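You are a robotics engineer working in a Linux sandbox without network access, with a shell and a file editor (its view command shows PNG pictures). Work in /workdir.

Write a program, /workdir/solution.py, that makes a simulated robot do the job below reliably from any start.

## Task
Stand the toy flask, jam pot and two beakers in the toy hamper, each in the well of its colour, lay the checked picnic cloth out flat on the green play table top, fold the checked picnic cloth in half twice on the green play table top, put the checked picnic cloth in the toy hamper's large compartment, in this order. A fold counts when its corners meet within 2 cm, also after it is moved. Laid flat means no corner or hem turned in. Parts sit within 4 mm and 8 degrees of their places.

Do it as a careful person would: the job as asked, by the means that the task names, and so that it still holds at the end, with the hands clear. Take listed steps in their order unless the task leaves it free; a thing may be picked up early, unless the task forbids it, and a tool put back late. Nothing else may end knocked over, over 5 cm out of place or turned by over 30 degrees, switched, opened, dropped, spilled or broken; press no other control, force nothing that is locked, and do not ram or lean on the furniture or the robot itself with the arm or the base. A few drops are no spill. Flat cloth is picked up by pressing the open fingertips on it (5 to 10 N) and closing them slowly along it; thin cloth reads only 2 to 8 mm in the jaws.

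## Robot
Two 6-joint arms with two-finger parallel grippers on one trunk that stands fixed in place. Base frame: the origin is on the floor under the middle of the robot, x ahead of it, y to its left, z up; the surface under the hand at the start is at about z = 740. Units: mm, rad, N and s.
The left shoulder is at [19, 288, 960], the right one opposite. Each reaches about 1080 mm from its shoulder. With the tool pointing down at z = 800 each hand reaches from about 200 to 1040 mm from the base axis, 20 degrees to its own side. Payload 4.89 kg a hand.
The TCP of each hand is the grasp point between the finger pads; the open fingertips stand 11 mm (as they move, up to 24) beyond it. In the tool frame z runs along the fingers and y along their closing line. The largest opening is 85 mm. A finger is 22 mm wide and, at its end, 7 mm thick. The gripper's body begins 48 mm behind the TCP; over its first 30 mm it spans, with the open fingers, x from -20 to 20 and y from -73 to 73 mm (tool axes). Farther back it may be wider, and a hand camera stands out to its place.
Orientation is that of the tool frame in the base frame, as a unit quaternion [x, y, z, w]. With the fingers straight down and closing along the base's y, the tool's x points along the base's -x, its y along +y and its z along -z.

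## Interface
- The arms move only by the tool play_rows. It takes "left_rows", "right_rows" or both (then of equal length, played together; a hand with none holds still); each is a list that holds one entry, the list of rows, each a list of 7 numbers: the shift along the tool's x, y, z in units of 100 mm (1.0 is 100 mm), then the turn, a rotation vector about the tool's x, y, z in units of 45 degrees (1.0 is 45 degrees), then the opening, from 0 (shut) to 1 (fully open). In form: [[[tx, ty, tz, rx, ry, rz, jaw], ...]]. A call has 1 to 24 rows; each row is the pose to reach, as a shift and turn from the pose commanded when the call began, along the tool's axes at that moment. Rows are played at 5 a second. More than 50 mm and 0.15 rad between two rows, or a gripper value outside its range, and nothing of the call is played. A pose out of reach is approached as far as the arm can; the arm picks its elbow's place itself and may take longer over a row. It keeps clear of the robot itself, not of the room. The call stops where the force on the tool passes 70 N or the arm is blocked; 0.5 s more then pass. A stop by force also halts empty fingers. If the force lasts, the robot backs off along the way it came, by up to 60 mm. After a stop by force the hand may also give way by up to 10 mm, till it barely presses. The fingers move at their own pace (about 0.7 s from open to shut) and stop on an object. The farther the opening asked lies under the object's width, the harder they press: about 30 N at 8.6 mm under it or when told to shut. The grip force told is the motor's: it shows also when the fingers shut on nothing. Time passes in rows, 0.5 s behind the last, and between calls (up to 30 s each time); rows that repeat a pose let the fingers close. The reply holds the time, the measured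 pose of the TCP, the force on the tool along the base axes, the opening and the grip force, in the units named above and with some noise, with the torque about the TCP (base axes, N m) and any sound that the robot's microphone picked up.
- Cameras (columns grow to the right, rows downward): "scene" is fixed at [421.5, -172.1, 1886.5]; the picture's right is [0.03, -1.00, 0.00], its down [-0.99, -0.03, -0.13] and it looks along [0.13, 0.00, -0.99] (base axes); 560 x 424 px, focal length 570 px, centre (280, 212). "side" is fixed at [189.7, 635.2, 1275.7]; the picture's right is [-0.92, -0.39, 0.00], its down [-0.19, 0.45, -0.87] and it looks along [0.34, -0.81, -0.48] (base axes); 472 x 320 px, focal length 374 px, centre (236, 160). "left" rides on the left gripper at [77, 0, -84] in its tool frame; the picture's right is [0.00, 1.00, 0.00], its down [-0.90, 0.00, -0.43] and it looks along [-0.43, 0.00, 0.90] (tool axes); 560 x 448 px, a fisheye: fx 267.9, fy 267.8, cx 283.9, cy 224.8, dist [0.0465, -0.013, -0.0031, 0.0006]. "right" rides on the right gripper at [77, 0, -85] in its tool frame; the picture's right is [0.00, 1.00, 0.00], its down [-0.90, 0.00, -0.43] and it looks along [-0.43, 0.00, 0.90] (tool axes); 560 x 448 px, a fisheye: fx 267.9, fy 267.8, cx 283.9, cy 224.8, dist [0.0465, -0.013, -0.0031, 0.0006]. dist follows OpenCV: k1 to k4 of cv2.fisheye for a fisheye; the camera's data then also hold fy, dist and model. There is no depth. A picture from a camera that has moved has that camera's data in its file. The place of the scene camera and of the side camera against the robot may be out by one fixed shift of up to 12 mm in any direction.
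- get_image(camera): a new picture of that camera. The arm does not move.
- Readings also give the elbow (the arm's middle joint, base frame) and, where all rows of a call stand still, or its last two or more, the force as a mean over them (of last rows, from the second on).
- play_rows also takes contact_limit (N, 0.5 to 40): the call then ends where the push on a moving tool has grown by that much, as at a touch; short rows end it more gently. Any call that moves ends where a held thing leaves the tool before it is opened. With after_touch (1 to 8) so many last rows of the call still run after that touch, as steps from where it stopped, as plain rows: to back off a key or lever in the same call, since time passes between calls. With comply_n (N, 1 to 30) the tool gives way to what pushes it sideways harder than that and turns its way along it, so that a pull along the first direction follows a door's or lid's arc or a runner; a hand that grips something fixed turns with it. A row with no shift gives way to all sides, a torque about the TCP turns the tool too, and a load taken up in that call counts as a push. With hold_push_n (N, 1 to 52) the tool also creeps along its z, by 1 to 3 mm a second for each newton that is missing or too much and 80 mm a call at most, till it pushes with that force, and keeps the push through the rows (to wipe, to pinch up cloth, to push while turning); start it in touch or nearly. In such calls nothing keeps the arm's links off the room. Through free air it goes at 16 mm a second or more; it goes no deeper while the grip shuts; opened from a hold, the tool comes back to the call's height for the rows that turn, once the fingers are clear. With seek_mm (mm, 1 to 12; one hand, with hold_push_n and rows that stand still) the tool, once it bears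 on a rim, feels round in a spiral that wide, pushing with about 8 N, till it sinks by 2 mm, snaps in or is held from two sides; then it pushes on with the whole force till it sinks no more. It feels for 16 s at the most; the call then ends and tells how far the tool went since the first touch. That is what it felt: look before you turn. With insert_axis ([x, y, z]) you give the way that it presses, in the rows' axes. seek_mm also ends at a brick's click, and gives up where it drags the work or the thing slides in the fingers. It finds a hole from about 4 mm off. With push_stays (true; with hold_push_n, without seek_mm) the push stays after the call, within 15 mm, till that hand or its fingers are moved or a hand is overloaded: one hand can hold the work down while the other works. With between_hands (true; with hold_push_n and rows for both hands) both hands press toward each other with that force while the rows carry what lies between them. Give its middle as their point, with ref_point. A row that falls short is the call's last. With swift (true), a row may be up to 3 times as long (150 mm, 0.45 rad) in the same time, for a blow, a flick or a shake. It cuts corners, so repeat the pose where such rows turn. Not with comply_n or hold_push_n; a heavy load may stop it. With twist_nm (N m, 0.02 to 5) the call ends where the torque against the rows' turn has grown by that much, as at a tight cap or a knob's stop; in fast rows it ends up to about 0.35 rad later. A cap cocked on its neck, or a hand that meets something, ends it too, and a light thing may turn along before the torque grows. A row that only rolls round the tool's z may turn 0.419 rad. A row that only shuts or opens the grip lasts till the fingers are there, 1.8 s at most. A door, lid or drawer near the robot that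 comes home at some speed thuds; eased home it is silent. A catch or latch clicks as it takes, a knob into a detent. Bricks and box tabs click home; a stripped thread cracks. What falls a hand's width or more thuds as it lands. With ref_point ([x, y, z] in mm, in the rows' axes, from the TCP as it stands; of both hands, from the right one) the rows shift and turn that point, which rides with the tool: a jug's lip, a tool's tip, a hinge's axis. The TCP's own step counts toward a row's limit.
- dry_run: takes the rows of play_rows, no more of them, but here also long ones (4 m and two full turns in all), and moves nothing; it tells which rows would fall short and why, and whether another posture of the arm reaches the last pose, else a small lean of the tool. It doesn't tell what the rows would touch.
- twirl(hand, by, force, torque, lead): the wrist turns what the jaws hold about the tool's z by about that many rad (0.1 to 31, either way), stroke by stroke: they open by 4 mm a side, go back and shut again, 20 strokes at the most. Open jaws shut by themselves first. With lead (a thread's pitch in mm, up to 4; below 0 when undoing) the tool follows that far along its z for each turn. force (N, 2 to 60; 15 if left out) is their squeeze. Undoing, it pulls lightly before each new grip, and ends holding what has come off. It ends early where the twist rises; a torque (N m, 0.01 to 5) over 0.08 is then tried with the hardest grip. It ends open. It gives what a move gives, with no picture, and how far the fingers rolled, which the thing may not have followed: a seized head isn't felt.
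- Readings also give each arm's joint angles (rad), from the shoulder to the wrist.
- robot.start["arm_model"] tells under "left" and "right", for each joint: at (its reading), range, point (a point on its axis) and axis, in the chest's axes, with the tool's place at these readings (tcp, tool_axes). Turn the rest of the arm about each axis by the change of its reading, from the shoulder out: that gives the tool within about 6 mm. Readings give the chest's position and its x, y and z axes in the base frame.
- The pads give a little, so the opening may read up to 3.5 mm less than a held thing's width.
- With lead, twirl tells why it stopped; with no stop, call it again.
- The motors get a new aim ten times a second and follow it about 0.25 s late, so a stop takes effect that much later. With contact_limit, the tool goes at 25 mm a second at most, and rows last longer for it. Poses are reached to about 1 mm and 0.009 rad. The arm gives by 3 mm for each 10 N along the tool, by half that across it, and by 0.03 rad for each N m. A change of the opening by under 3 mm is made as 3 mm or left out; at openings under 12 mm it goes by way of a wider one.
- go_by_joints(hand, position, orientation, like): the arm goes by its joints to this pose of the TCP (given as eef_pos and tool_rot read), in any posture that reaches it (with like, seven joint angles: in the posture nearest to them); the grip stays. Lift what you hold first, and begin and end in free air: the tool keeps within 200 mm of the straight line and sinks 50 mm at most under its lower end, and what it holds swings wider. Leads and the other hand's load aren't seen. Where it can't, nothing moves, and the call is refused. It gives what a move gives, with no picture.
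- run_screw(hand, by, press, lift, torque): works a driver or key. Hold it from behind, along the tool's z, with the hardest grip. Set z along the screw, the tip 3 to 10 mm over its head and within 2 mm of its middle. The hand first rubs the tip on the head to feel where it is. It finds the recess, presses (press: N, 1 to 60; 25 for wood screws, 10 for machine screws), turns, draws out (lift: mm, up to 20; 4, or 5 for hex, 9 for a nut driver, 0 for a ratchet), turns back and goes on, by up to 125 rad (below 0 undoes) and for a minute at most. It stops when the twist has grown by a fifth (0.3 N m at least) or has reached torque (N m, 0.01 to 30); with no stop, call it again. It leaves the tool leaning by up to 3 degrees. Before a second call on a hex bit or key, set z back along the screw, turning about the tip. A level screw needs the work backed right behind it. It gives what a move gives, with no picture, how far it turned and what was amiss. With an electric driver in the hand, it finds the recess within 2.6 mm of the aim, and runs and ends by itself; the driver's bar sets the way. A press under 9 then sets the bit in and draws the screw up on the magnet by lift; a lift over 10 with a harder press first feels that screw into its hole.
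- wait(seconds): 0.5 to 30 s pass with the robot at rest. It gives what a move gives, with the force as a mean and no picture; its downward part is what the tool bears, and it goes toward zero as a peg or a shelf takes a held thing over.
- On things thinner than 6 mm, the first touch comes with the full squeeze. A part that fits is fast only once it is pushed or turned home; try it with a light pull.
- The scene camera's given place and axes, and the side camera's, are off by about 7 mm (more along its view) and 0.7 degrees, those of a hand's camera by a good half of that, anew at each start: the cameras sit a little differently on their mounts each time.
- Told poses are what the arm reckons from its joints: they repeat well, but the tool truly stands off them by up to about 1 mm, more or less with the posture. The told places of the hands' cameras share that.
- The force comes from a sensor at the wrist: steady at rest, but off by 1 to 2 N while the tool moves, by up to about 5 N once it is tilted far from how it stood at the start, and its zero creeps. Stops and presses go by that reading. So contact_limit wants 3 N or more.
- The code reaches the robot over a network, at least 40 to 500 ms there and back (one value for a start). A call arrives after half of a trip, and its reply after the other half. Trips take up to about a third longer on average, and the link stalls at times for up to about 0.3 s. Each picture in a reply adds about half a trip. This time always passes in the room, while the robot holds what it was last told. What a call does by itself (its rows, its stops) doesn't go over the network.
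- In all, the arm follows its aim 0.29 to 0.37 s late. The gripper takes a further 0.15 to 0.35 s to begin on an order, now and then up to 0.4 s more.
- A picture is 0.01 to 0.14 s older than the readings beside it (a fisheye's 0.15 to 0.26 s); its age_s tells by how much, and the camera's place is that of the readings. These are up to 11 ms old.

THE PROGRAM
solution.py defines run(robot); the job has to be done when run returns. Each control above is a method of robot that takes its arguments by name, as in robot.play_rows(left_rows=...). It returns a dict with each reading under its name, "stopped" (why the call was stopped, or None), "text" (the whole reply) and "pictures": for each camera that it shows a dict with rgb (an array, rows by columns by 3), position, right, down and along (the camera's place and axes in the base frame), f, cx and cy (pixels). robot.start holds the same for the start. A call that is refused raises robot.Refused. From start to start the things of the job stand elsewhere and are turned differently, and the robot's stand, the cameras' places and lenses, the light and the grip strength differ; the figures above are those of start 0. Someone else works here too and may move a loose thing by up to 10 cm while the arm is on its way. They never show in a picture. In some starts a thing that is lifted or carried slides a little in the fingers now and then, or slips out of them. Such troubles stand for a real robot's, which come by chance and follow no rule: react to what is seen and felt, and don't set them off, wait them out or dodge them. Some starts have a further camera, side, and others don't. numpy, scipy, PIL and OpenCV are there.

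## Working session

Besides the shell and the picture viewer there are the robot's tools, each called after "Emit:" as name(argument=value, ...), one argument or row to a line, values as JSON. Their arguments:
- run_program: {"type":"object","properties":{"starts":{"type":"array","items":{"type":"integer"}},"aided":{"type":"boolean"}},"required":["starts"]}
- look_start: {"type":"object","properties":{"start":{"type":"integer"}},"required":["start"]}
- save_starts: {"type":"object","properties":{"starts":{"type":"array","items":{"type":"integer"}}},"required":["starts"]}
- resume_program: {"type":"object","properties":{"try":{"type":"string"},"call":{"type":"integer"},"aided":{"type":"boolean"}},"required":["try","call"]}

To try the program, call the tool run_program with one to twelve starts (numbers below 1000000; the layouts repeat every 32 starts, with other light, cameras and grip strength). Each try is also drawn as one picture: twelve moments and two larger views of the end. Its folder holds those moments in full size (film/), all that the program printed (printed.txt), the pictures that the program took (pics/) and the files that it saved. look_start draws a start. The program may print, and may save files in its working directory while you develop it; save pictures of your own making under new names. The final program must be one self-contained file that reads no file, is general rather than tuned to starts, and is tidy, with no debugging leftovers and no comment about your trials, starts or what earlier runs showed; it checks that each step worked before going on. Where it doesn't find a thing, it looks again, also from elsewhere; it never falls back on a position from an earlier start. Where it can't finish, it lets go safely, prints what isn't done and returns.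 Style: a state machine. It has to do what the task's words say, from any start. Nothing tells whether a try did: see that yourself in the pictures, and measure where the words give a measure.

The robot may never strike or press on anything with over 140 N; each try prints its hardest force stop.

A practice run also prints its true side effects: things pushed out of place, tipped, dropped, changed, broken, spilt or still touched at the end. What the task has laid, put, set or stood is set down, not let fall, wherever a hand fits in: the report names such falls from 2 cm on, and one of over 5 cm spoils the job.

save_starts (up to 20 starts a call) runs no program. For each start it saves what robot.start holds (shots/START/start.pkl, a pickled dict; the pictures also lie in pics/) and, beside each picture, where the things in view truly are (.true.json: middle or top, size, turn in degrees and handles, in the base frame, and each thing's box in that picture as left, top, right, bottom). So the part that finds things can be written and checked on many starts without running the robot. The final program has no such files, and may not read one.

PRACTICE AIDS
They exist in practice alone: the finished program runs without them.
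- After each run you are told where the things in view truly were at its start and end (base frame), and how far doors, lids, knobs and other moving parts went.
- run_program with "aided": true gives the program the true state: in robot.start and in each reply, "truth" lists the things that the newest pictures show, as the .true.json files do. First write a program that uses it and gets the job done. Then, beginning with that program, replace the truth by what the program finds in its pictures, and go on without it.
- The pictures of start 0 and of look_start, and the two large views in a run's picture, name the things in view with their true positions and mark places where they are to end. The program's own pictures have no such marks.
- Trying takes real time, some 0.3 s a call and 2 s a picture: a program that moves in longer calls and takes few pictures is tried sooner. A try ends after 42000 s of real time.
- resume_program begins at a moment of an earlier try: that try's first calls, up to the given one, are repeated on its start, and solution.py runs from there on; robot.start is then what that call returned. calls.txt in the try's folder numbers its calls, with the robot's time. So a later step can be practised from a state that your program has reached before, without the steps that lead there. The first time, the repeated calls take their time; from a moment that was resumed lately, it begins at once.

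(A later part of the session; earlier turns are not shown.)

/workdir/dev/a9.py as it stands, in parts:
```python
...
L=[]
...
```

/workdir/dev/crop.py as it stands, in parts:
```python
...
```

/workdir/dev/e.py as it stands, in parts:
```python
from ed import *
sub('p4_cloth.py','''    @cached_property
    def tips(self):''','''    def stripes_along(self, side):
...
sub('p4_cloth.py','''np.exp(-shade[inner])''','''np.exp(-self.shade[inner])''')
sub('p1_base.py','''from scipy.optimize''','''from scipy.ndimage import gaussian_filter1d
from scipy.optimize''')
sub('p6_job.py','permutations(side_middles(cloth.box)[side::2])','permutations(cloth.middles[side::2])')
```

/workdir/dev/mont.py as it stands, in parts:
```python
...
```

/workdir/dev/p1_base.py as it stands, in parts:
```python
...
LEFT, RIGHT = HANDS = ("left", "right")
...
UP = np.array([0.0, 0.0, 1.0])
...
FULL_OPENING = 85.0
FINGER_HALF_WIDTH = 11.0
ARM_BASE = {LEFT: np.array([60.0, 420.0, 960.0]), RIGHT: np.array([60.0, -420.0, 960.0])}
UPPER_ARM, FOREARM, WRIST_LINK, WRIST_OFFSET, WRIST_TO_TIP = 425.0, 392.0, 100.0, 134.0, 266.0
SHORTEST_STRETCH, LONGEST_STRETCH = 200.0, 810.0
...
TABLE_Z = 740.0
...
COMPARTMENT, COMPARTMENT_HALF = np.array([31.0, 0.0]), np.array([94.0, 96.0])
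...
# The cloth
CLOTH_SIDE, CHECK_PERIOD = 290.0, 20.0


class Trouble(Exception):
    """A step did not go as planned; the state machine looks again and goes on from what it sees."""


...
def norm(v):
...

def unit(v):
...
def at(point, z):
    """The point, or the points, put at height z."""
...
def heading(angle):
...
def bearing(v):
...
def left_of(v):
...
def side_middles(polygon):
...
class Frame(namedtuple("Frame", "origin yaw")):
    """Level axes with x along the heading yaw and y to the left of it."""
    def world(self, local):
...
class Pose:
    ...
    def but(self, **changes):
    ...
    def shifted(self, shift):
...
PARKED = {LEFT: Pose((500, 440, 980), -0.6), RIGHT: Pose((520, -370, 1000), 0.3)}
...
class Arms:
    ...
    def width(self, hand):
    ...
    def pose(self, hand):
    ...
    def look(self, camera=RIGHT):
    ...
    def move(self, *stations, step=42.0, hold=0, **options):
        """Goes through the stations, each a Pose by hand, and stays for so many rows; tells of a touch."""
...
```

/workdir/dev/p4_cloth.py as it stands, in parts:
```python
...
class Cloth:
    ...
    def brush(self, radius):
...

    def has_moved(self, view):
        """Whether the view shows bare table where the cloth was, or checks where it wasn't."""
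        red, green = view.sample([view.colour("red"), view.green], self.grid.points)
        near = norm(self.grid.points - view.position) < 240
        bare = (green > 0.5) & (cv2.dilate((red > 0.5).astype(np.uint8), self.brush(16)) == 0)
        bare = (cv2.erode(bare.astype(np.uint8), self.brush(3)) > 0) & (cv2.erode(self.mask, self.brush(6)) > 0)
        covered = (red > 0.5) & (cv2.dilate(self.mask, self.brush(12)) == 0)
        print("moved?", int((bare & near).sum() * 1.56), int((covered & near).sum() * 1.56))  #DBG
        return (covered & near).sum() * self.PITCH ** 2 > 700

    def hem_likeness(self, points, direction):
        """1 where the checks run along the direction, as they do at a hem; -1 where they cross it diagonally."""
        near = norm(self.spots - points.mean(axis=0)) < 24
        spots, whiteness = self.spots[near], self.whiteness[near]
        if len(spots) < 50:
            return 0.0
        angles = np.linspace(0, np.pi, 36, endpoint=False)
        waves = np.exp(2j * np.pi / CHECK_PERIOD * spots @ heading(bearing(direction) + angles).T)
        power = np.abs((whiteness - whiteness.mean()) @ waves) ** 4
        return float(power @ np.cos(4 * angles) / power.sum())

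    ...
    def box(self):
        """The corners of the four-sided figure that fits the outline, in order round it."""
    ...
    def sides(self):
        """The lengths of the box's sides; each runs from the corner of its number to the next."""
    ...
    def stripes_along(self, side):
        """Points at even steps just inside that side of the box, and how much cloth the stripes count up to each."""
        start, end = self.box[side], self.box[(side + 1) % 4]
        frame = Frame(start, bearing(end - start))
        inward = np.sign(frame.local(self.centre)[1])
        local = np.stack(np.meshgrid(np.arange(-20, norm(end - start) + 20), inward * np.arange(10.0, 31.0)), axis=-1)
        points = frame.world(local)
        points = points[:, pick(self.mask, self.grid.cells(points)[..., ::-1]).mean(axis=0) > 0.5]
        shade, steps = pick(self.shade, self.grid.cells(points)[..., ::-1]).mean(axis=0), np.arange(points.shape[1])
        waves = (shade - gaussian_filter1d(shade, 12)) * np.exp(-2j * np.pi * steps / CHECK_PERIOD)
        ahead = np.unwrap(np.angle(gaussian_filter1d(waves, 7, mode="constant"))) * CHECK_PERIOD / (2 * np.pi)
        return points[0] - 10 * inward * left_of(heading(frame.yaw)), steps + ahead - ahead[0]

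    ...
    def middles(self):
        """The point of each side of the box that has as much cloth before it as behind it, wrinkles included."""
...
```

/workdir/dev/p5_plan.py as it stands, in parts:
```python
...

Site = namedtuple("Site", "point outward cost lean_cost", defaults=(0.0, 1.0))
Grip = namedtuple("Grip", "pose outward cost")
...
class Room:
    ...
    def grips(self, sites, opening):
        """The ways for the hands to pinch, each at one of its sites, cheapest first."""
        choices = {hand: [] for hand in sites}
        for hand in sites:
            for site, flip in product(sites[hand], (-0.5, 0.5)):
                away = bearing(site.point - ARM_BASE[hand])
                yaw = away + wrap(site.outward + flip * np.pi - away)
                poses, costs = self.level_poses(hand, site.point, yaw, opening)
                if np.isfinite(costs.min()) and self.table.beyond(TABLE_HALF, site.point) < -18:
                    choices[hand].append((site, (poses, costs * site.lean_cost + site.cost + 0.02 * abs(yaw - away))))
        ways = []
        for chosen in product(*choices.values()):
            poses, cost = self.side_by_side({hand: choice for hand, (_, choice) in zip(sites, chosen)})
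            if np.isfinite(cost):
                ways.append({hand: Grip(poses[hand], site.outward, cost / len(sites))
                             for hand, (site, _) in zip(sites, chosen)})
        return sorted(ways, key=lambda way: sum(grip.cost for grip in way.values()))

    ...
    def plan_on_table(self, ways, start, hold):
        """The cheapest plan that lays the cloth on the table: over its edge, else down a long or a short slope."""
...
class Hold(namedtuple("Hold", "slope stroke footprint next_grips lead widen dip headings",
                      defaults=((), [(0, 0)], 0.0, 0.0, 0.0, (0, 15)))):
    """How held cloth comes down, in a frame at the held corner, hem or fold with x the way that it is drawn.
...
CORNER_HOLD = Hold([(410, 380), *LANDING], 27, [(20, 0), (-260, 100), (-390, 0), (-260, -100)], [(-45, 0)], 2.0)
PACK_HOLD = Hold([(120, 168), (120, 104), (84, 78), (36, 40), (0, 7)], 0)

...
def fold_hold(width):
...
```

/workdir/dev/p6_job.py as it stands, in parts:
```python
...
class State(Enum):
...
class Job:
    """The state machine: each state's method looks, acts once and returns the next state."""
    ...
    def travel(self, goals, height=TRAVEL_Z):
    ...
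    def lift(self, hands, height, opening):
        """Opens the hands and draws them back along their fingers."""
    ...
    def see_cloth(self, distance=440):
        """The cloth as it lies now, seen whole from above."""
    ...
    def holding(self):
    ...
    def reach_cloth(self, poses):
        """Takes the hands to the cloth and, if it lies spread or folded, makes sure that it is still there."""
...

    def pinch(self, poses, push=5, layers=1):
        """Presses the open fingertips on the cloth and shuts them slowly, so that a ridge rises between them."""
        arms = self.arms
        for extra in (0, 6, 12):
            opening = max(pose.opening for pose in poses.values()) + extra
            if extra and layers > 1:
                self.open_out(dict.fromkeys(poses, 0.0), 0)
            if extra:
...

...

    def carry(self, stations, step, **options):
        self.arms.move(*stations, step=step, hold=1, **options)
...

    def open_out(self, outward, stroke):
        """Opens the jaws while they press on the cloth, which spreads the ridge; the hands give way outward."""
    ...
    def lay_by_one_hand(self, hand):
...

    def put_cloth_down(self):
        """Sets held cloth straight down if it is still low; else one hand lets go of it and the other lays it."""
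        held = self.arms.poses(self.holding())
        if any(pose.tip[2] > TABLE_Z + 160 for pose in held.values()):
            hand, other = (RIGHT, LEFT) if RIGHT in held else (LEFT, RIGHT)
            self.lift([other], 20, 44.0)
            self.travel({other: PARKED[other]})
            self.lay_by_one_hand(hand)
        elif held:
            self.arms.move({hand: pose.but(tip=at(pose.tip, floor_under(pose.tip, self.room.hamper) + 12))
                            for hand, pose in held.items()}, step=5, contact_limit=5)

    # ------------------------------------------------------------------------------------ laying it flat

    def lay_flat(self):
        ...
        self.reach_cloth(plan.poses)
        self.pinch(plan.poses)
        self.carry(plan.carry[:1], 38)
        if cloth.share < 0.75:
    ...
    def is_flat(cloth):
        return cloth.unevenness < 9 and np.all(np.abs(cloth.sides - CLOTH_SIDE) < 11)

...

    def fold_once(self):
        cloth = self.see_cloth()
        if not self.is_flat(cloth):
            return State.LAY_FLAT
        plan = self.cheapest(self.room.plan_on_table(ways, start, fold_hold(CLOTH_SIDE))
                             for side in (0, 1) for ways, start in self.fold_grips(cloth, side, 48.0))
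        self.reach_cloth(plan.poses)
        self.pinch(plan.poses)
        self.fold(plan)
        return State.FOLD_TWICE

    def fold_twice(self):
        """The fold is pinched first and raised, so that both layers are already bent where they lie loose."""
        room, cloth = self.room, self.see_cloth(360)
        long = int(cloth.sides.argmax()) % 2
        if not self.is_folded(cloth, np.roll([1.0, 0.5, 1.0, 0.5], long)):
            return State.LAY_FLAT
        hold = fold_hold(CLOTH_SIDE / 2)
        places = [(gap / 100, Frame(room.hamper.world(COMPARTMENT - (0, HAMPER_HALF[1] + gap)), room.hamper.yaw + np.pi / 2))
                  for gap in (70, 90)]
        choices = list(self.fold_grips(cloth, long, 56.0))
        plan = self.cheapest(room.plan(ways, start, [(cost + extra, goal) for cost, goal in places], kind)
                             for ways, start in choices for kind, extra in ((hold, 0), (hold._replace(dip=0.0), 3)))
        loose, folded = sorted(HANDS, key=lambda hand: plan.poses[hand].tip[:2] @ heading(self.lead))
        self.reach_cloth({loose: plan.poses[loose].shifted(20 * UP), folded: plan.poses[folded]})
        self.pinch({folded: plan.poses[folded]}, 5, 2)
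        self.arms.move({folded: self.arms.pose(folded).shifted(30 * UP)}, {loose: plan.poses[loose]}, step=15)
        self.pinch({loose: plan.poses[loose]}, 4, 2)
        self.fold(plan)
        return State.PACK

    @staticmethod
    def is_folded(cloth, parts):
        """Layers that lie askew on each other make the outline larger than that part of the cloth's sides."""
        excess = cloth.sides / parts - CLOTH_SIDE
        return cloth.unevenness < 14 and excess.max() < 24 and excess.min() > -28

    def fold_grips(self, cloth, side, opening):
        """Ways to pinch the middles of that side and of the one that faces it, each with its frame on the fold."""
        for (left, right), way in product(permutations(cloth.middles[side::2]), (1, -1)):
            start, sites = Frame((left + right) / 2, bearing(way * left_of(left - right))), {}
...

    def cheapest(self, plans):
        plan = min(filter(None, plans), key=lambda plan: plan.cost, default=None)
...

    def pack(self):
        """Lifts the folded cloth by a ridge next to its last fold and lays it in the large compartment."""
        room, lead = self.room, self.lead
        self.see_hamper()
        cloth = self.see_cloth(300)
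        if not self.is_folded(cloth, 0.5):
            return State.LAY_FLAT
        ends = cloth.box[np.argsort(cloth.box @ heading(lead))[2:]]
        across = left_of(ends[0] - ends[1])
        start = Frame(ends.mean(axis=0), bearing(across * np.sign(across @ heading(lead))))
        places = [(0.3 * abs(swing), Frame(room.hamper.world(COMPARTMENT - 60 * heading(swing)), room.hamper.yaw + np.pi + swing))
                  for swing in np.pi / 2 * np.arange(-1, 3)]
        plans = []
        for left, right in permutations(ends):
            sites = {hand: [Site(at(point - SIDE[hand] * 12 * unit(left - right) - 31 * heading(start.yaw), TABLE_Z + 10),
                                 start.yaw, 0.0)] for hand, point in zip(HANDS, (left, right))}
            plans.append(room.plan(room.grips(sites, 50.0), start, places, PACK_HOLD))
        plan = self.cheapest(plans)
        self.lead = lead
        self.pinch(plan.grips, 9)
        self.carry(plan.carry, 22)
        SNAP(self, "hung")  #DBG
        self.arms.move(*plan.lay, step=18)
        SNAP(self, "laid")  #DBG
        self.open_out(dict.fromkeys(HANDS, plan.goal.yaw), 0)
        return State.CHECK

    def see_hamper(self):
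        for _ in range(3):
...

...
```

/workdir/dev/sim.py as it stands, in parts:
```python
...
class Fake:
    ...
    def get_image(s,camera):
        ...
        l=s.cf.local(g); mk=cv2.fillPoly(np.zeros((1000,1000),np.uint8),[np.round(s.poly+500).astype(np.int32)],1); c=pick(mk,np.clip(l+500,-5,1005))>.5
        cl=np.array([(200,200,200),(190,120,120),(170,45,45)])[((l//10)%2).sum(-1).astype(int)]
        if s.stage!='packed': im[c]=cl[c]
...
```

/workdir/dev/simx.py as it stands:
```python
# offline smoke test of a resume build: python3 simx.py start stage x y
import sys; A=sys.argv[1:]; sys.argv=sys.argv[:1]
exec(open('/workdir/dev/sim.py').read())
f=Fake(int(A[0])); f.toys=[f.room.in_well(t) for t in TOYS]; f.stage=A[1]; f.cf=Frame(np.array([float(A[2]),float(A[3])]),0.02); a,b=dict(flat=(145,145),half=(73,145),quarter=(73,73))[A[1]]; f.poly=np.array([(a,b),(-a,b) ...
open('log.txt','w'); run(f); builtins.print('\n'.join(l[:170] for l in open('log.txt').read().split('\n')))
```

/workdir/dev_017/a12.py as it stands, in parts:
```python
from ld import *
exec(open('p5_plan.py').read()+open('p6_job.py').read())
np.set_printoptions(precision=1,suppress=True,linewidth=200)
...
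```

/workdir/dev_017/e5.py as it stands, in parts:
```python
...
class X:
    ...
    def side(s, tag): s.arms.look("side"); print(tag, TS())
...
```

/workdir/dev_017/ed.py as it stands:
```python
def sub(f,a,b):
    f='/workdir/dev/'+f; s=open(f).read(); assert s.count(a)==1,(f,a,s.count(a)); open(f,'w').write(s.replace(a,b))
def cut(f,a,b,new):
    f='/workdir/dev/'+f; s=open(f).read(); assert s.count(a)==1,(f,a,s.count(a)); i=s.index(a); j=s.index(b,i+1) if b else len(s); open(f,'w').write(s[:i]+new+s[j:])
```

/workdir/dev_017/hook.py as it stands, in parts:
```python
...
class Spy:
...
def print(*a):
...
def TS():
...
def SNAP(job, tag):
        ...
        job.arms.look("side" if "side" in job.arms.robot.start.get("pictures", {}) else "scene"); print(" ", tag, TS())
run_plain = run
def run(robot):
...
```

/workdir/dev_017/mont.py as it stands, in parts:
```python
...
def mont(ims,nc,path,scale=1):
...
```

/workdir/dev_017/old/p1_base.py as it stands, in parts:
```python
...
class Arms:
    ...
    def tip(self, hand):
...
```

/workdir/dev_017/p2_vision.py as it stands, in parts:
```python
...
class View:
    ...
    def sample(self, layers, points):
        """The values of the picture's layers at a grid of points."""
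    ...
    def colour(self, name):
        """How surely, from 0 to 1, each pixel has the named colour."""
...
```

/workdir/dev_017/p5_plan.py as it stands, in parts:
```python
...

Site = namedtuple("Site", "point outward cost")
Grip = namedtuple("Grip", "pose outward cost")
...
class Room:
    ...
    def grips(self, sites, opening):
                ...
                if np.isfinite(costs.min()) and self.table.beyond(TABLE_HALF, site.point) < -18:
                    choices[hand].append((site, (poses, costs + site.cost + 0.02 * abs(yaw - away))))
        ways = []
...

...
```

```bash
cd /workdir; cut -c1-230 runs/025_start30/log.txt
```

```text
[0 p-1 236s] == SURVEY
[2 p0 238s] SEE 752,-465,1 764,-172,1 470,-158,1 466,-452,1 open 0.98 top 8 share 1.03 True [288. 294. 297. 297.] unev 4.5
[2 p0 238s] plan cost 0.5 swing 0.0 lead 0 [ 693.6 -306.1] yaws [-1.6, -1.6] end leans [0.0, 0.0]
[4 p1 246s] moved? 0 0
[7 p3 250s]   48 752,-465,1 761,-170,1 472,-157,1 469,-453,1 open 0.98 top 10 len 295 296 [(-1.7, 47.2, [-0.6, -0.2, 6.7]), (-1.0, 46.8, [-0.9, -0.1, 7.6])]
[10 p5 252s]   36 746,-466,1 755,-170,1 478,-156,1 475,-454,1 open 0.93 top 14 len 296 298 [(0.1, 35.2, [-0.4, -0.6, 7.1]), (0.5, 34.8, [-1.2, 0.3, 4.8])]
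[13 p7 255s]   18 737,-466,1 746,-170,1 488,-156,1 483,-454,1 open 0.88 top 18 len 296 298 [(1.2, 17.2, [-0.1, -0.1, 6.6]), (1.6, 16.4, [-0.6, 0.7, 5.1])]
[16 p9 257s]   shut 722,-472,1 746,-178,1 497,-155,1 492,-454,1 open 0.83 top 19 len 294 299 [(1.7, 2.0, [0.6, -0.9, 0.7]), (2.5, 2.4, [-0.1, -0.3, 0.0])]
[18 p10 263s]   hung 396,-463,34 380,-172,19 379,-154,38 385,-450,35 open 0.12 top 166
[22 p11 275s] SEE 579,-466,1 562,-171,2 580,-155,1 579,-452,2 open 0.5 top 22 share 0.52 True [312. 135. 292. 154.] unev 18.7
[25 p12 281s]   row 10 w 60 push 3 lean 0.0 579,-466,1 562,-171,2 580,-155,1 579,-452,2 open 0.5 top 22 len 295 297 [(2.9, 36.4, [0.4, -0.7, 0.8])]
[27 p13 283s]   reopened 579,-466,1 562,-171,2 580,-155,1 579,-452,2 open 0.5 top 22 len 295 297 [(1.1, 64.3, [-0.6, 0.2, 0.7])]
[31 p14 290s]   row 10 w 60 push 12 lean 0.0 570,-453,1 564,-184,2 581,-170,7 571,-439,2 open 0.48 top 22 len 269 269 [(1.0, 34.8, [-0.8, 1.0, 14.5])]
[33 p15 293s]   reopened 570,-453,1 563,-172,2 579,-156,6 571,-440,2 open 0.49 top 23 len 281 284 [(-4.6, 65.2, [-0.1, -0.3, 9.7])]
[34 p15 294s]   ! 84.8 65.6 ['stopped in row 3 (right hand): the held thing left the tool; the commanded pose is now the measured one']
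[34 p15 294s] While trying to find the table and the hamper: stopped in row 3 (right hand): the held thing left the tool; the commanded pose is now the measured one
[34 p15 294s] Not done: find the table and the hamper; stand the toys in their wells; lay the cloth out flat; draw the cloth's sides taut; fold the cloth in half; fold the cloth in half again; put the cloth in the hamper; make sur
[34 p15 294s] real 469
```

```bash
cd /workdir/dev && python3 crop.py 4 1.0 130 130 440 400 25:30:3,5,7,9,4,6,8,10,15,16
```

```text
(no output)
```

View /workdir/dev/m.png

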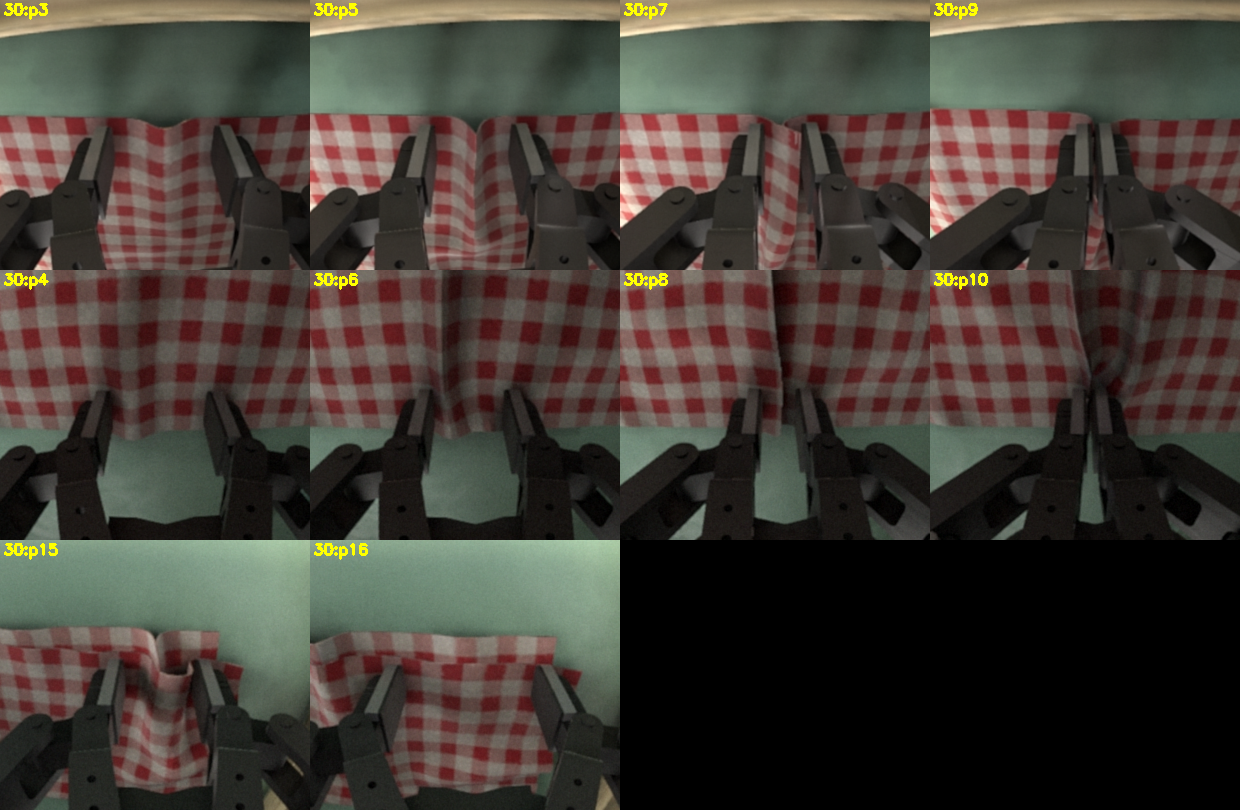

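```bash
cd /workdir
ls runs | head -80 | tr '\n' ' '; for r in 008 009 010 011; do echo "-- $r"; cat runs/${r}_start*/log.txt | cut -c1-140 | grep -iE "pinch|w " | head -24; done; grep -n "def pinch" -A16 runs/010_start0/solution.py | tail -22 | cut -c1-220
```

```text
002_start0 003_start0 003_start10 003_start13 003_start18 004_start0 004_start10 004_start13 004_start16 004_start18 004_start19 004_start2 004_start8 006_start0 006_start1 006_start14 006_start15 006_start22 006_start29 006_start3 006_start4 006_start5 006_start6 006_start7 006_start9 007_start0 007_start1 007_start10 007_start13 007_start16 007_start18 007_start2 007_start22 007_start3 007_start5 007_start8 007_start9 008_start0 009_start0 010_start0 011_start0 012_start0 013_start0 014_start0 014_start1 014_start12 014_start2 014_start20 014_start24 014_start3 014_start30 014_start4 014_start5 014_start8 014_start9 015_start0 015_start1 015_start12 015_start2 015_start20 015_start24 015_start3 015_start30 015_start4 015_start5 015_start8 015_start9 016_start0 017_start0 017_start1 017_start12 017_start15 017_start2 017_start20 017_start3 017_start30 017_start4 017_start5 017_start8 017_start9 -- 008
[11 p4 238s] pinched 721,-71,0 467,-74,15 465,-360,11 723,-359,1 open 0.9 top 17
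-- 009
[5 p1 226s] pinched 707,-60,8 487,-80,15 476,-357,13 725,-353,1 open 0.84 top 19
[8 p2 234s]   ! ["right hand out of reach, approached as far as the arm can: row 16 (row 16: the arm would meet the robot's body"]
-- 010
[6 p2 231s] pinched 719,-75,8 482,-91,11 479,-352,15 708,-366,1 open 0.85 top 26
[13 p4 249s] pinched 700,-75,8 464,-85,17 436,-352,14 691,-367,1 open 0.87 top 17
[23 p7 271s]   ! ['left hand out of reach, approached as far as the arm can: row 9 (row 9: the arm would meet the other arm; shor']
-- 011
[12 p3 253s] pinched 719,-67,8 467,-72,13 468,-360,8 722,-359,1 open 0.87 top 25
[26 p8 282s] pinched 677,-106,18 674,-97,1 678,-341,1 682,-339,2 open 0.44 top 25
[46 p14 327s] pinched 666,-302,13 684,-290,2 683,-293,2 673,-299,1 open 0.26 top 26
[47 p14 332s]   ! ['stopped in row 20 (right hand): the held thing left the tool; the commanded pose is now the measured one']
<run_path>.Slipped: stopped in row 20 (right hand): the held thing left the tool; the commanded pose is now the measured one
713-        return Pose(tip, r)
714-    def kite(s, c, corner):
715-        arms = s.arms
716-        end = s.hamper.world([-125, -165]); u = unit(np.array([-.42, 1.]))
--
813:    def pinch2(s, poses, w, push=6, step=6):
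814-        s.down(poses, w); s.jaws(list(poses), [w] * 4 + list(np.arange(w - step, 11, -step)) + [0] * 3, hold_push_n=push)
815-        return all(s.arms.width(h) > .8 for h in poses)
816-    def up(s, hands, dz, step=25): s.arms.move({h: Pose(s.arms.tip(h) + dz * UP) for h in hands}, step=step)
817-    def iron(s, hands, w, push=4):
818-        s.jaws(hands, [0] * 3 + list(np.arange(14, w + 1, 8.)) + [w], hold_push_n=push); s.up(hands, 45)
819-    def lay(s, yaws, swing, end, u, hang, tilt=.8, run=200, z0=740, leans=None, clear=0, zend=8):
820-        A = s.arms; H = list(yaws); tips = {h: A.tip(h)[:2] for h in H}; mid = np.mean(list(tips.values()), 0); rots = {h: A.rot(h) for h in H}; u = np.array(u, float)
821-        def st(m, z, part=1., t=0.):
822-            Rz = turn(UP * swing * part)
823-            return {h: Pose(at(m, z) + Rz @ at(tips[h] - mid, 0), leaned(Rz @ rots[h], -u, t)) for h in H}
824-        top = end - u * run; Z = z0 + hang + 25 + clear
825-        S1 = [st(mid, Z, 0), *(st(mid + (top - mid) * p, Z, p) for p in (.25, .5, .75, 1))]
826-        S2 = [st(top, z0 + hang + 4), st(top + u * run * .3, z0 + hang - 22, 1, tilt * .2), st(top + u * run * .7, z0 + hang * .4, 1, tilt * .7), st(end, z0 + zend, 1, tilt)]
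827-        if len(H) > 1: print("  gaps", [int(Posture(LEFT, *q[LEFT][:2]).clearance_to(Posture(RIGHT, *q[RIGHT][:2]))) for q in S1 + S2])
828-        A.move(*S1, step=22, hold=2); s.see(" hung", "side"); A.move(*S2, step=18); s.see(" laid", "side")
829-        A.move({h: Pose(opening=16) for h in H}, hold=1)
```

```bash
cd /workdir && cut -c1-130 runs/011_start0/log.txt | head -8; grep -n "pinch2" runs/011_start0/solution.py | cut -c1-200; cd dev; python3 crop.py 4 1.0 130 130 440 400 11:0:0,1,2,3,4 21:30:3 22:30:3; python3 - <<'EOF'
import cv2,glob
from mont import mont
al=sorted(glob.glob('/workdir/runs/025_start30/pics/*.png'))
ims=[cv2.resize(cv2.imread(al[k])[y:y+90,x:x+130,::-1],None,fx=4,fy=4,interpolation=cv2.INTER_CUBIC) for k,x,y in ((15,250,200),(6,225,230))]
mont(ims,2,'/workdir/dev/m2.png',1)
EOF
```

```text
[2 p0 216s] start 736,-70,8 465,-82,15 460,-357,14 736,-360,1 open 0.97 top 15
[5 p0 228s]   jaws [(0.0, 24.2, 1.1, 8.1), (0.0, 23.9, 1.2, 1.0)]
[6 p1 228s] pressing 736,-70,8 447,-72,2 449,-358,1 736,-360,1 open 0.98 top 9
[9 p2 233s] ironed 736,-70,8 451,-74,12 451,-358,8 736,-360,1 open 0.98 top 12 area 85609
[11 p2 253s]   jaws [(2.2, 4.7, 1.4, 4.6), (1.9, 11.6, 1.0, 5.8)]
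[12 p3 253s] pinched 719,-67,8 467,-72,13 468,-360,8 722,-359,1 open 0.87 top 25
[12 p3 253s]   gaps [155, 155, 155, 155, 155, 155, 155, 155, 153]
[14 p4 257s]  hung 759,-73,13 735,-75,15 732,-361,14 755,-363,13 open 0.1 top 156
813:    def pinch2(s, poses, w, push=6, step=6):
815:        if any(s.arms.width(h) < .5 for h in poses) and w < 64: s.iron(list(poses), w); s.pinch2(poses, w + 8, 8)
839:    s.pinch2({LEFT: Pose(at(a, 745), P(-np.pi / 2)), RIGHT: Pose(at(b, 745), P(np.pi / 2))}, 48); s.see("pinched")
845:    s.pinch2(g, 50); A.look(LEFT); s.see("pinched")
850:    s.pinch2({RIGHT: Pose(np.array([lo[0] + 12, k.centre[1], 752]), P(np.pi / 2))}, 44); s.see("pinched")
```

View /workdir/dev/m2.png

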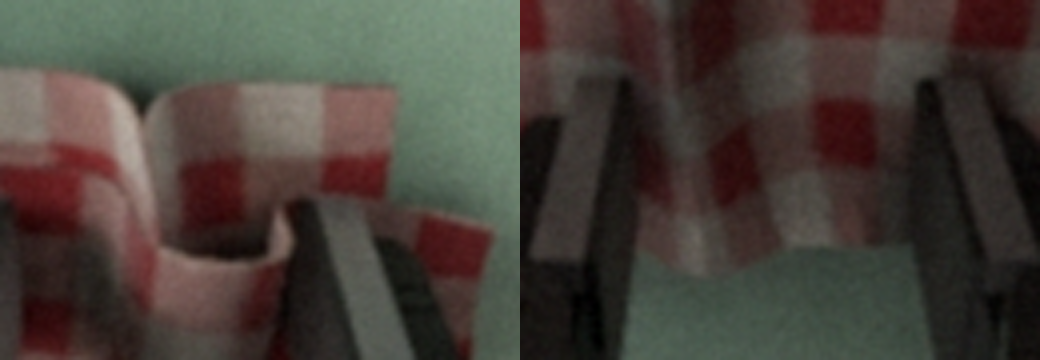

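```bash
cd /workdir/dev && python3 - <<'EOF'
from ed import *
sub('p4_cloth.py','''        ahead = np.unwrap(np.angle(gaussian_filter1d(waves, 7, mode="constant"))) * CHECK_PERIOD / (2 * np.pi)
''','''        phases = np.angle(gaussian_filter1d(waves, 7, mode="constant"))[np.clip(steps, 12, len(steps) - 13)]
        ahead = np.unwrap(phases) * CHECK_PERIOD / (2 * np.pi)
''')
cut('p4_cloth.py','    def has_moved','    def hem_likeness','''    def has_moved(self, view):
        """Whether the view shows checks where the cloth wasn't."""
        red, = view.sample([view.colour("red")], self.grid.points)
        stray = (red > 0.5) & (cv2.dilate(self.mask, self.brush(12)) == 0) & (norm(self.grid.points - view.position) < 240)
        return stray.sum() * self.PITCH ** 2 > 700

''')
sub('p1_base.py','CLOTH_SIDE, CHECK_PERIOD = 290.0, 20.0','CLOTH_SIDE, CHECK_PERIOD = 290.0, 19.7')
EOF
python3 a9.py | cut -c1-150; cat p2_vision.py
```

```text
017 0 35 0.92 unev 16 296>295 sh +1 snap -1 | 295>295 sh +1 snap -1 | 287>292 sh+13 snap +3 | 262>261 sh +1 snap +5
017 0 36 0.98 unev 5 296>295 sh +1 snap -0 | 293>296 sh +1 snap -1 | 290>296 sh +3 snap +2 | 297>295 sh -1 snap +1
017 0 38 0.98 unev 5 296>295 sh +2 snap -2 | 293>296 sh +2 snap -1 | 290>295 sh +3 snap +2 | 298>296 sh -1 snap +1
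017 1 38 0.95 unev 15 291>295 sh +1 snap +1 | 295>293 sh -2 snap +2 | 291>294 sh+10 snap -1 | 279>295 sh -5 snap -0
017 1 39 0.97 unev 12 291>295 sh -1 snap +2 | 294>292 sh -2 snap +1 | 292>295 sh +5 snap -0 | 296>296 sh +2 snap -1
017 1 41 0.97 unev 12 291>295 sh -1 snap +1 | 294>292 sh +0 snap -0 | 292>295 sh +6 snap -1 | 296>296 sh +3 snap -2
017 15 34 0.92 unev 11 278>284 sh -5 snap +1 | 296>298 sh +3 snap -1 | 271>276 sh -1 snap +1 | 285>296 sh -1 snap +2
017 15 36 0.96 unev 6 285>295 sh -3 snap -4 | 295>298 sh +2 snap -2 | 294>297 sh +1 snap +2 | 286>295 sh -0 snap +1
017 2 36 0.91 unev 8 295>293 sh -2 snap -0 | 277>277 sh +1 snap -1 | 296>295 sh +3 snap -1 | 271>278 sh -1 snap +1
017 2 40 0.91 unev 5 297>296 sh -4 snap +1 | 283>278 sh +2 snap +1 | 297>295 sh +2 snap -1 | 257>269 sh +1 snap -5
017 2 47 0.94 unev 8 297>295 sh -2 snap +2 | 292>295 sh -1 snap +0 | 294>297 sh +3 snap -1 | 267>257 sh +5 snap -1
017 20 32 0.93 unev 14 292>294 sh -6 snap +0 | 291>296 sh +4 snap -2 | 287>292 sh +3 snap +0 | 271>296 sh +3 snap +2
017 20 33 0.96 unev 9 293>295 sh -3 snap +1 | 290>297 sh +5 snap -2 | 288>292 sh +1 snap +1 | 292>296 sh -0 snap +2
017 20 36 0.95 unev 7 294>297 sh +4 snap -2 | 280>297 sh +7 snap -2 | 295>299 sh -2 snap +4 | 288>296 sh -6 snap +1
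017 30 39 0.98 unev 4 289>295 sh -4 snap +1 | 296>295 sh +1 snap -1 | 296>295 sh +2 snap -2 | 297>297 sh -1 snap +2
017 4 45 0.97 unev 11 282>279 sh +3 snap +3 | 291>293 sh -2 snap +0 | 290>297 sh +3 snap -2 | 295>293 sh -0 snap +1
017 4 46 0.97 unev 11 291>292 sh -1 snap -0 | 289>295 sh +3 snap -2 | 295>293 sh +2 snap -1 | 281>279 sh +3 snap +3
017 5 45 0.97 unev 10 293>293 sh -3 snap -0 | 294>296 sh -0 snap +1 | 296>295 sh +5 snap +1 | 278>279 sh -0 snap -0
017 5 49 0.95 unev 11 272>278 sh +1 snap +2 | 289>292 sh -5 snap -0 | 295>295 sh -2 snap +2 | 289>295 sh +6 snap +1
017 5 51 0.96 unev 9 292>292 sh -3 snap -1 | 295>295 sh -1 snap +1 | 289>295 sh +6 snap +1 | 285>281 sh +1 snap +1
017 8 49 0.92 unev 18 280>294 sh -5 snap -1 | 280>281 sh +4 snap +2 | 294>296 sh +4 snap +1 | 289>296 sh +8 snap +3
017 8 50 0.96 unev 13 296>295 sh -1 snap -2 | 282>286 sh +2 snap +3 | 294>297 sh +3 snap +2 | 291>297 sh +1 snap +1
017 8 52 0.95 unev 7 296>296 sh +0 snap -2 | 288>291 sh -0 snap -5 | 295>298 sh +2 snap +2 | 291>297 sh +1 snap +2
017 9 38 0.96 unev 7 299>296 sh -7 snap +2 | 295>296 sh -1 snap +2 | 289>293 sh +2 snap -2 | 286>295 sh +0 snap -1
017 9 40 0.96 unev 5 299>295 sh -5 snap +1 | 295>296 sh -0 snap +1 | 289>294 sh +3 snap -2 | 287>295 sh +1 snap -1
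017 9 42 0.96 unev 6 300>296 sh -6 snap +1 | 296>297 sh +0 snap +1 | 289>294 sh +3 snap -2 | 286>295 sh +1 snap -2
020 30 3 0.51 unev 9 306>302 sh -2 snap -1 | 147>159 sh +3 snap +0 | 302>298 sh +1 snap -2 | 148>146 sh +1 snap +4
021 30 3 0.5 unev 4 151>151 sh +0 snap -5 | 297>294 sh +0 snap -2 | 151>149 sh -2 snap -5 | 301>298 sh -1 snap +1
022 30 3 0.5 unev 31 119>126 sh-14 snap -3 | 272>266 sh+15 snap +3 | 152>149 sh +0 snap -5 | 300>300 sh -1 snap -2

# ---------------------------------------------------------------------------------------- pictures

TABLE_CHROMA = np.array([-0.20, -0.14])
OWN_FINGERS = np.array([(0, 448), (70, 328), (125, 322), (165, 266), (206, 266), (206, 335), (188, 355), (215, 392),
                        (353, 392), (380, 355), (362, 335), (362, 266), (403, 266), (443, 322), (498, 328), (560, 440),
                        (560, 448)], np.int32)


def pick(layer, pixels, blend=cv2.INTER_LINEAR):
    """The layer's values at a row or a grid of pixels."""
    if not pixels.size:
        return np.zeros(pixels.shape[:-1] + layer.shape[2:])
    values = cv2.remap(np.asarray(layer, np.float32), pixels.reshape(len(pixels), -1, 2).astype(np.float32), None, blend)
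    return values.reshape(pixels.shape[:-1] + layer.shape[2:])


class View:
    """One picture with its camera. Colours are judged against the table's green, which shows the cast."""

    def __init__(self, picture, mount_error):
        self.picture = picture
        self.fisheye = picture.get("model") == "fisheye"
        self.focal = np.array([picture["f"], picture.get("fy", picture["f"])])
        self.middle = np.array([picture["cx"], picture["cy"]]) - 0.5
        self.remount(mount_error)
        self.rgb = np.asarray(picture["rgb"], np.float32)
        self.log = np.log(cv2.GaussianBlur(self.rgb, (0, 0), 0.7) + 4)
        red, blue = self.log[..., 0] - self.log[..., 1], self.log[..., 2] - self.log[..., 1]
        self.green = (red + blue < -0.17) & (red < -0.02) & (blue < -0.02)
        cast = [np.median(c[self.green]) for c in (red, blue)] - TABLE_CHROMA if self.green.sum() > 2000 else (0, 0)
        self.red, self.blue = red - np.float32(cast[0]), blue - np.float32(cast[1])
        self.white = ramp(self.red + self.blue, -0.22, -0.12) * ramp(-np.hypot(self.red, self.blue), -0.36, -0.24)
        self.clear = np.ones(red.shape, np.float32)
        if self.fisheye:
            self.clear = cv2.circle(0 * self.clear, tuple(int(c) for c in self.middle), 290, 1, -1)
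            cv2.fillPoly(self.clear, [OWN_FINGERS], 0)

    def remount(self, error):
        """Corrects the camera's told place by a shift and a turn in its own axes."""
        axes = np.column_stack([self.picture[name] for name in ("right", "down", "along")])
        self.position = np.asarray(self.picture["position"]) + axes @ error[:3]
        self.axes = axes @ turn(error[3:])

    def bend(self, angle):
        return np.polyval([*self.picture["dist"][::-1], 1.0], angle ** 2)

    def project(self, points):
        seen = (np.asarray(points, float) - self.position) @ self.axes
        if not self.fisheye:
            return self.middle + self.focal * seen[..., :2] / np.maximum(seen[..., 2:], 1.0)
        angle = np.arctan2(norm(seen[..., :2]), seen[..., 2])
        return self.middle + self.focal * unit(seen[..., :2]) * (angle * self.bend(np.minimum(angle, 1.4)))[..., None]

    def on_level(self, pixels, z):
        """The points at height z that the pixels show."""
        flat = (np.asarray(pixels, float) - self.middle) / self.focal
        if self.fisheye:
            angle = norm(flat)
            for _ in range(6):
                angle = norm(flat) / self.bend(angle)
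            flat = unit(flat) * np.tan(np.minimum(angle, 1.5))[..., None]
        rays = at(flat, 1.0) @ self.axes.T
        return self.position + rays * ((z - self.position[2]) / np.minimum(rays[..., 2:], -1e-3))

    def sample(self, layers, points):
        """The values of the picture's layers at a grid of points."""
        pixels = self.project(points)
        return [pick(layer, pixels) for layer in layers]

    def colour(self, name):
        """How surely, from 0 to 1, each pixel has the named colour."""
        red, blue = self.red, self.blue
        if name == "blue":
            return ramp(blue - red, 0.25, 0.55) * ramp(-red, 0.05, 0.15) * ramp(blue, 0.0, 0.15)
        if name == "yellow":
            return ramp(-blue, 0.33, 0.55) * ramp(red, -0.08, 0.0)
        if name == "purple":
            return ramp(blue, 0.1, 0.3) * ramp(red, -0.02, 0.06) * ramp(blue - red, 0.0, 0.08)
        if name == "straw":
            return ramp(red, -0.08, -0.02) * ramp(red, 0.35, 0.25) * ramp(-blue, 0.07, 0.14) * ramp(-blue, 0.6, 0.45)
        if name == "pink":
            return ramp(red, 0.05, 0.25) * ramp(blue - 0.22 * red, -0.02, 0.04) * ramp(red - blue, -0.04, 0.04)
        return ramp(red, 0.25, 0.45) * ramp(0.22 * red - np.abs(blue), -0.02, 0.04)


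class Map:
    """A grid of points on a level; rows run along the frame's x and columns along its y."""

    def __init__(self, frame, half, pitch, z=TABLE_Z):
        self.frame, self.half, self.pitch = frame, np.asarray(half, float), pitch
        x, y = (np.arange(-h, h + pitch / 2, pitch) for h in self.half)
        self.points = at(frame.world(np.stack(np.meshgrid(x, y, indexing="ij"), axis=-1)), z)

    def world(self, cells):
        return self.frame.world(np.asarray(cells, float) * self.pitch - self.half)

    def cells(self, points):
        return (self.frame.local(points) + self.half) / self.pitch


def find_rectangle(votes, grid, half, turns):
    """The frame of the rectangle of that size that gathers the most votes on the grid, or None."""
    size = tuple(int(2 * length / grid.pitch) | 1 for length in half[::-1])
    middle = tuple((np.array(votes.shape[::-1]) - 1) / 2)
    best = (0.2, None)
    for degrees in turns:
        turned = cv2.warpAffine(votes, cv2.getRotationMatrix2D(middle, -degrees, 1), votes.shape[::-1])
        scores = cv2.GaussianBlur(cv2.blur(turned, size, borderType=cv2.BORDER_CONSTANT), (0, 0), 1.5)
        _, score, _, cell = cv2.minMaxLoc(scores)
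        if score > best[0]:
            frame = Frame(grid.world(middle[::-1]), grid.frame.yaw + np.radians(degrees))
            best = (score, Frame(frame.world((np.array(cell) - middle)[::-1] * grid.pitch), frame.yaw))
    return best[1]


def find_table(views):
    """The frame in the middle of the green table top, or None."""
    grid = Map(Frame(np.array([750.0, 0.0]), 0.0), (750, 1100), 5.0)
    green, clear = np.max([view.sample([view.green * view.clear, view.clear], grid.points) for view in views], axis=0)
    return find_rectangle(2 * green - clear, grid, TABLE_HALF, np.arange(-30, 31, 1.0))
```

```bash
cd /workdir/dev && python3 - <<'EOF'
from ed import *
cut('p6_job.py','    def pinch(self','    def carry(','''    def pinch(self, poses, gather, push=8):
        """Presses the open fingertips on the cloth and gathers so much of it into a ridge; shuts them just above it."""
        arms = self.arms
        for extra in (0, 8, 16):
            opening = max(pose.opening for pose in poses.values()) + extra
            if extra:
                arms.move(*({hand: pose.but(opening=opening).shifted(rise * UP) for hand, pose in poses.items()}
                            for rise in (10, 10, 0)))
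            openings = [opening] * 5 + list(np.linspace(opening, opening - gather - extra, int(gather + extra) // 5))
            now = arms.poses(poses)
            with suppress(Trouble):
                arms.move(*({hand: now[hand].but(opening=jaw) for hand in now} for jaw in openings), hold_push_n=push)
            W = [(arms.width(hand), arms.readings[hand + "_contact_force"][2]) for hand in poses]; PICS(self, poses)  #DBG
            eased = {hand: pose.shifted((2 + ARM_GIVE * push) * UP) for hand, pose in arms.poses(poses).items()}
            with suppress(Trouble):
                arms.move(eased, {}, {hand: pose.but(opening=0.0) for hand, pose in eased.items()}, hold=1)
            print("pinched", W, [(hand[0], arms.width(hand), round(arms.pose(hand).tip[2] - 740, 1), round(float(norm(poses[hand].lean)), 1)) for hand in poses])  #DBG
            poses = {hand: pose for hand, pose in poses.items() if hand not in self.holding()}
            if not poses:
                return
        raise Trouble("the pinch missed the cloth")

''')
sub('p1_base.py','FINGER_HALF_WIDTH = 11.0\n','FINGER_HALF_WIDTH = 11.0\nARM_GIVE = 0.33\n')
sub('hook.py','run_plain = run','''def PICS(job, hands):
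    if Spy.truth and job.visits[State.FOLD_ONCE]:
        for h in hands: job.arms.look(h)
        print("  pics", TS())
run_plain = run''')
cut('p6_job.py','    def put_cloth_down','    # ------------------------------------------------------------------------------------ laying it flat','''    def put_cloth_down(self):
        """One hand lets go of lifted cloth, and the other lays it on the table."""
        held = self.arms.poses(self.holding())
        if any(pose.tip[2] > TABLE_Z + 40 for pose in held.values()):
            hand, other = (RIGHT, LEFT) if RIGHT in held else (LEFT, RIGHT)
            self.lift([other], 20, 44.0)
            self.travel({other: PARKED[other]})
            self.lay_by_one_hand(hand)

''')
sub('p6_job.py','''        self.pinch(plan.poses)
        self.carry(plan.carry[:1], 38)''','''        self.pinch(plan.poses, self.PINCH_OPENING - 13)
        self.carry(plan.carry[:1], 38)''')
sub('p6_job.py','''        return cloth.unevenness < 9 and np.all(np.abs(cloth.sides - CLOTH_SIDE) < 11)''','''        """The outline is the whole square, and no stripe is missing along any side."""
        return (cloth.unevenness < 9 and np.all(np.abs(cloth.sides - CLOTH_SIDE) < 11)
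                and all(cloth.stripes_along(side)[1][-1] > CLOTH_SIDE - 1 for side in range(4)))''')
cut('p6_job.py','    def fold_once','    def cheapest','''    def fold_once(self):
        cloth = self.see_cloth()
        if not self.is_flat(cloth):
            return State.LAY_FLAT
        self.fold([cloth.middles[0::2], cloth.middles[1::2]], PAR["w1"], PAR["g1"], 8)
        return State.FOLD_TWICE

    def fold_twice(self):
        cloth = self.see_cloth(360)
        long = int(cloth.sides.argmax()) % 2
        if not self.is_folded(cloth, np.roll([1.0, 0.5, 1.0, 0.5], long)):
            return State.LAY_FLAT
        loose, folded = sorted(side_middles(cloth.box)[long::2], key=lambda point: point @ heading(self.lead))
        self.fold([(loose + 8 * unit(folded - loose), folded - 3 * unit(folded - loose))], PAR["w2"], PAR["g2"], 10)
        return State.PACK

    @staticmethod
    def is_folded(cloth, parts):
        """Layers that lie askew on each other make the outline larger than that part of the cloth's sides."""
        excess = cloth.sides / parts - CLOTH_SIDE
        return cloth.unevenness < 14 and excess.max() < 24 and excess.min() > -28

    def ridge_grips(self, ends, opening):
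        """The ways to pinch a ridge along the line from one edge of the cloth to the other."""
        lead = bearing(left_of(ends[0] - ends[1]))
        sites = [[Site(at(end + 15 * unit(other - end), TABLE_Z + 8), lead, 0.0)] for end, other in permutations(ends)]
        return [way for order in permutations(sites) for way in self.room.grips(dict(zip(HANDS, order)), opening)]

    def fold(self, lines, opening, gather, push):
        """Lifts the cloth by one of these middle lines, so that its halves hang together, and lays it."""
        plan = self.cheapest(
            self.room.plan_on_table(self.ridge_grips(line, opening), Frame((left + right) / 2, bearing(left_of(right - left))),
                                    fold_hold(norm(left - right))) for line in lines for left, right in permutations(line))
        self.reach_cloth(plan.poses)
        self.pinch(plan.poses, gather, push)
        self.carry(plan.carry[:1], 22)
        self.carry(plan.carry[1:], 22)
        SNAP(self, "hung")  #DBG
        self.cloth_place, self.lead = plan.goal.world((-CLOTH_SIDE / 4, 0)), plan.goal.yaw
        self.arms.move(*plan.lay, step=21)
        self.lift(HANDS, 35, 30.0)

''')
cut('p6_job.py','    def pack(self','    def see_hamper','''    def pack(self):
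        """Lifts the folded cloth by a ridge next to its corners, which keeps them together, and lays it in the hamper."""
        room = self.room
        self.see_hamper()
        cloth = self.see_cloth(300)
        if not self.is_folded(cloth, 0.5):
            return State.LAY_FLAT
        ends = cloth.box[np.argsort(cloth.box @ heading(self.lead))[:2]]
        across = left_of(ends[0] - ends[1])
        start = Frame(ends.mean(axis=0), bearing(-across * np.sign(across @ heading(self.lead))))
        places = [(0.0, Frame(room.hamper.world(COMPARTMENT + 68 * heading(swing)), room.hamper.yaw + swing))
                  for swing in np.pi / 2 * np.arange(-1, 3)]
        ways = self.ridge_grips(ends - (PAR["w3"] / 2 + 18) * heading(start.yaw), PAR["w3"])
        plan = self.cheapest([room.plan(ways, start, places, PACK_HOLD)])
        self.reach_cloth(plan.poses)
        self.pinch(plan.poses, PAR["g3"], 12)
        self.carry(plan.carry[:1], 22)
        self.carry(plan.carry[1:], 22)
        SNAP(self, "hung")  #DBG
        self.arms.move(*plan.lay, step=15)
        SNAP(self, "laid")  #DBG
        self.open_out(dict.fromkeys(HANDS, plan.goal.yaw), 0)
        return State.CHECK

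''')
sub('p5_plan.py','PACK_HOLD = Hold([(120, 168), (120, 104), (84, 78), (36, 40), (0, 7)], 0)','PACK_HOLD = Hold([(104, 150), (104, 92), (72, 70), (32, 38), (0, 8)], 0)')
sub('p5_plan.py','''Site = namedtuple("Site", "point outward cost lean_cost", defaults=(0.0, 1.0))''','''Site = namedtuple("Site", "point outward cost")''')
sub('p5_plan.py','costs * site.lean_cost + site.cost','costs + site.cost')
sub('p1_base.py','\n\nclass Trouble','PAR = dict(w1=36.0, g1=23, w2=42.0, g2=28, w3=50.0, g3=34)\n\n\nclass Trouble')
EOF
cat > x5.py <<'EOF'

Job.MOST_VISITS.update({State.LAY_FLAT: 0, State.FOLD_ONCE: 1, State.FOLD_TWICE: 1, State.PACK: 1})
Job.is_folded = staticmethod(lambda cloth, parts: True)
EOF
python3 rs.py 17 30 FOLD_ONCE x5.py && python3 simx.py 30 flat 613 -312
```

```text
[0 p-1 0s] == SURVEY
[0 p-1 0s] == FOLD_ONCE
[2 p0 4s] SEE  share 1.05 True [297. 296. 297. 296.] unev 2.4
[3 p0 6s] Not done: lay the cloth out flat; draw the cloth's sides taut; fold the cloth in half; fold the cloth in half again; put the cloth in the hamper; make sure that
[3 p0 6s] real 0
```

```bash
cd /workdir/dev && sed -i 's|((l//10)%2)|((l//9.8)%2)|' sim.py && python3 simx.py 30 flat 613 -312
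```

```text
[0 p-1 0s] == SURVEY
[0 p-1 0s] == FOLD_ONCE
[2 p0 4s] SEE  share 1.05 True [296. 296. 297. 297.] unev 2.5
[2 p0 4s] plan cost 0.5 swing -0.0 lead 0 [ 693.6 -306.1] yaws [-1.5, -1.5] end leans [0.0, 0.0]
[6 p1 17s] pinched [(12.9999, 0.0), (12.9999, 0.0)] [('l', 2.0, 12.6, 0.0), ('r', 2.0, 12.6, 0.0)]
[10 p1 30s] == FOLD_TWICE
[12 p2 35s] SEE  share 0.53 True [297. 149. 296. 150.] unev 1.7
[12 p2 35s] plan cost 1.4 swing -1.6 lead 0 [ 681.6 -234.1] yaws [0.0, 0.0] end leans [0.1, 0.4]
[16 p3 49s] pinched [(14.00035, 0.0), (14.00035, 0.0)] [('l', 2.0, 14.4, 0.1), ('r', 2.0, 17.6, 0.4)]
[20 p3 64s] == PACK
[22 p4 69s] hamper []
[22 p4 69s] hamper outline [ 1. -1.] 0.2
[24 p5 71s] SEE  share 0.27 True [149. 148. 149. 147.] unev 1.9
[24 p5 71s] plan cost 0.2 swing 0.0 lead 179 [562.6 -17. ] yaws [-1.6, 1.6] end leans [0.0, 0.1]
[28 p6 85s] pinched [(16.0004, 0.0), (16.0004, 0.0)] [('l', 2.0, 14.0, 0.0), ('r', 2.0, 15.1, 0.1)]
[33 p6 103s] opened [(12.0, 0.0), (13.1, 0.0)]
[34 p6 105s] == CHECK
[36 p7 109s] hamper []
[36 p7 109s] hamper outline [ 1. -1.] 0.2
[36 p7 109s] in well flask 2.0 0.96
[36 p7 109s] in well jam pot 4.1 0.98
[36 p7 109s] in well yellow beaker 2.5 0.88
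[36 p7 109s] in well pink beaker 3.7 0.9
[36 p7 109s] END  share 0.25 [143. 143. 144. 142.] unev 2.6
[37 p7 113s] real 7
```

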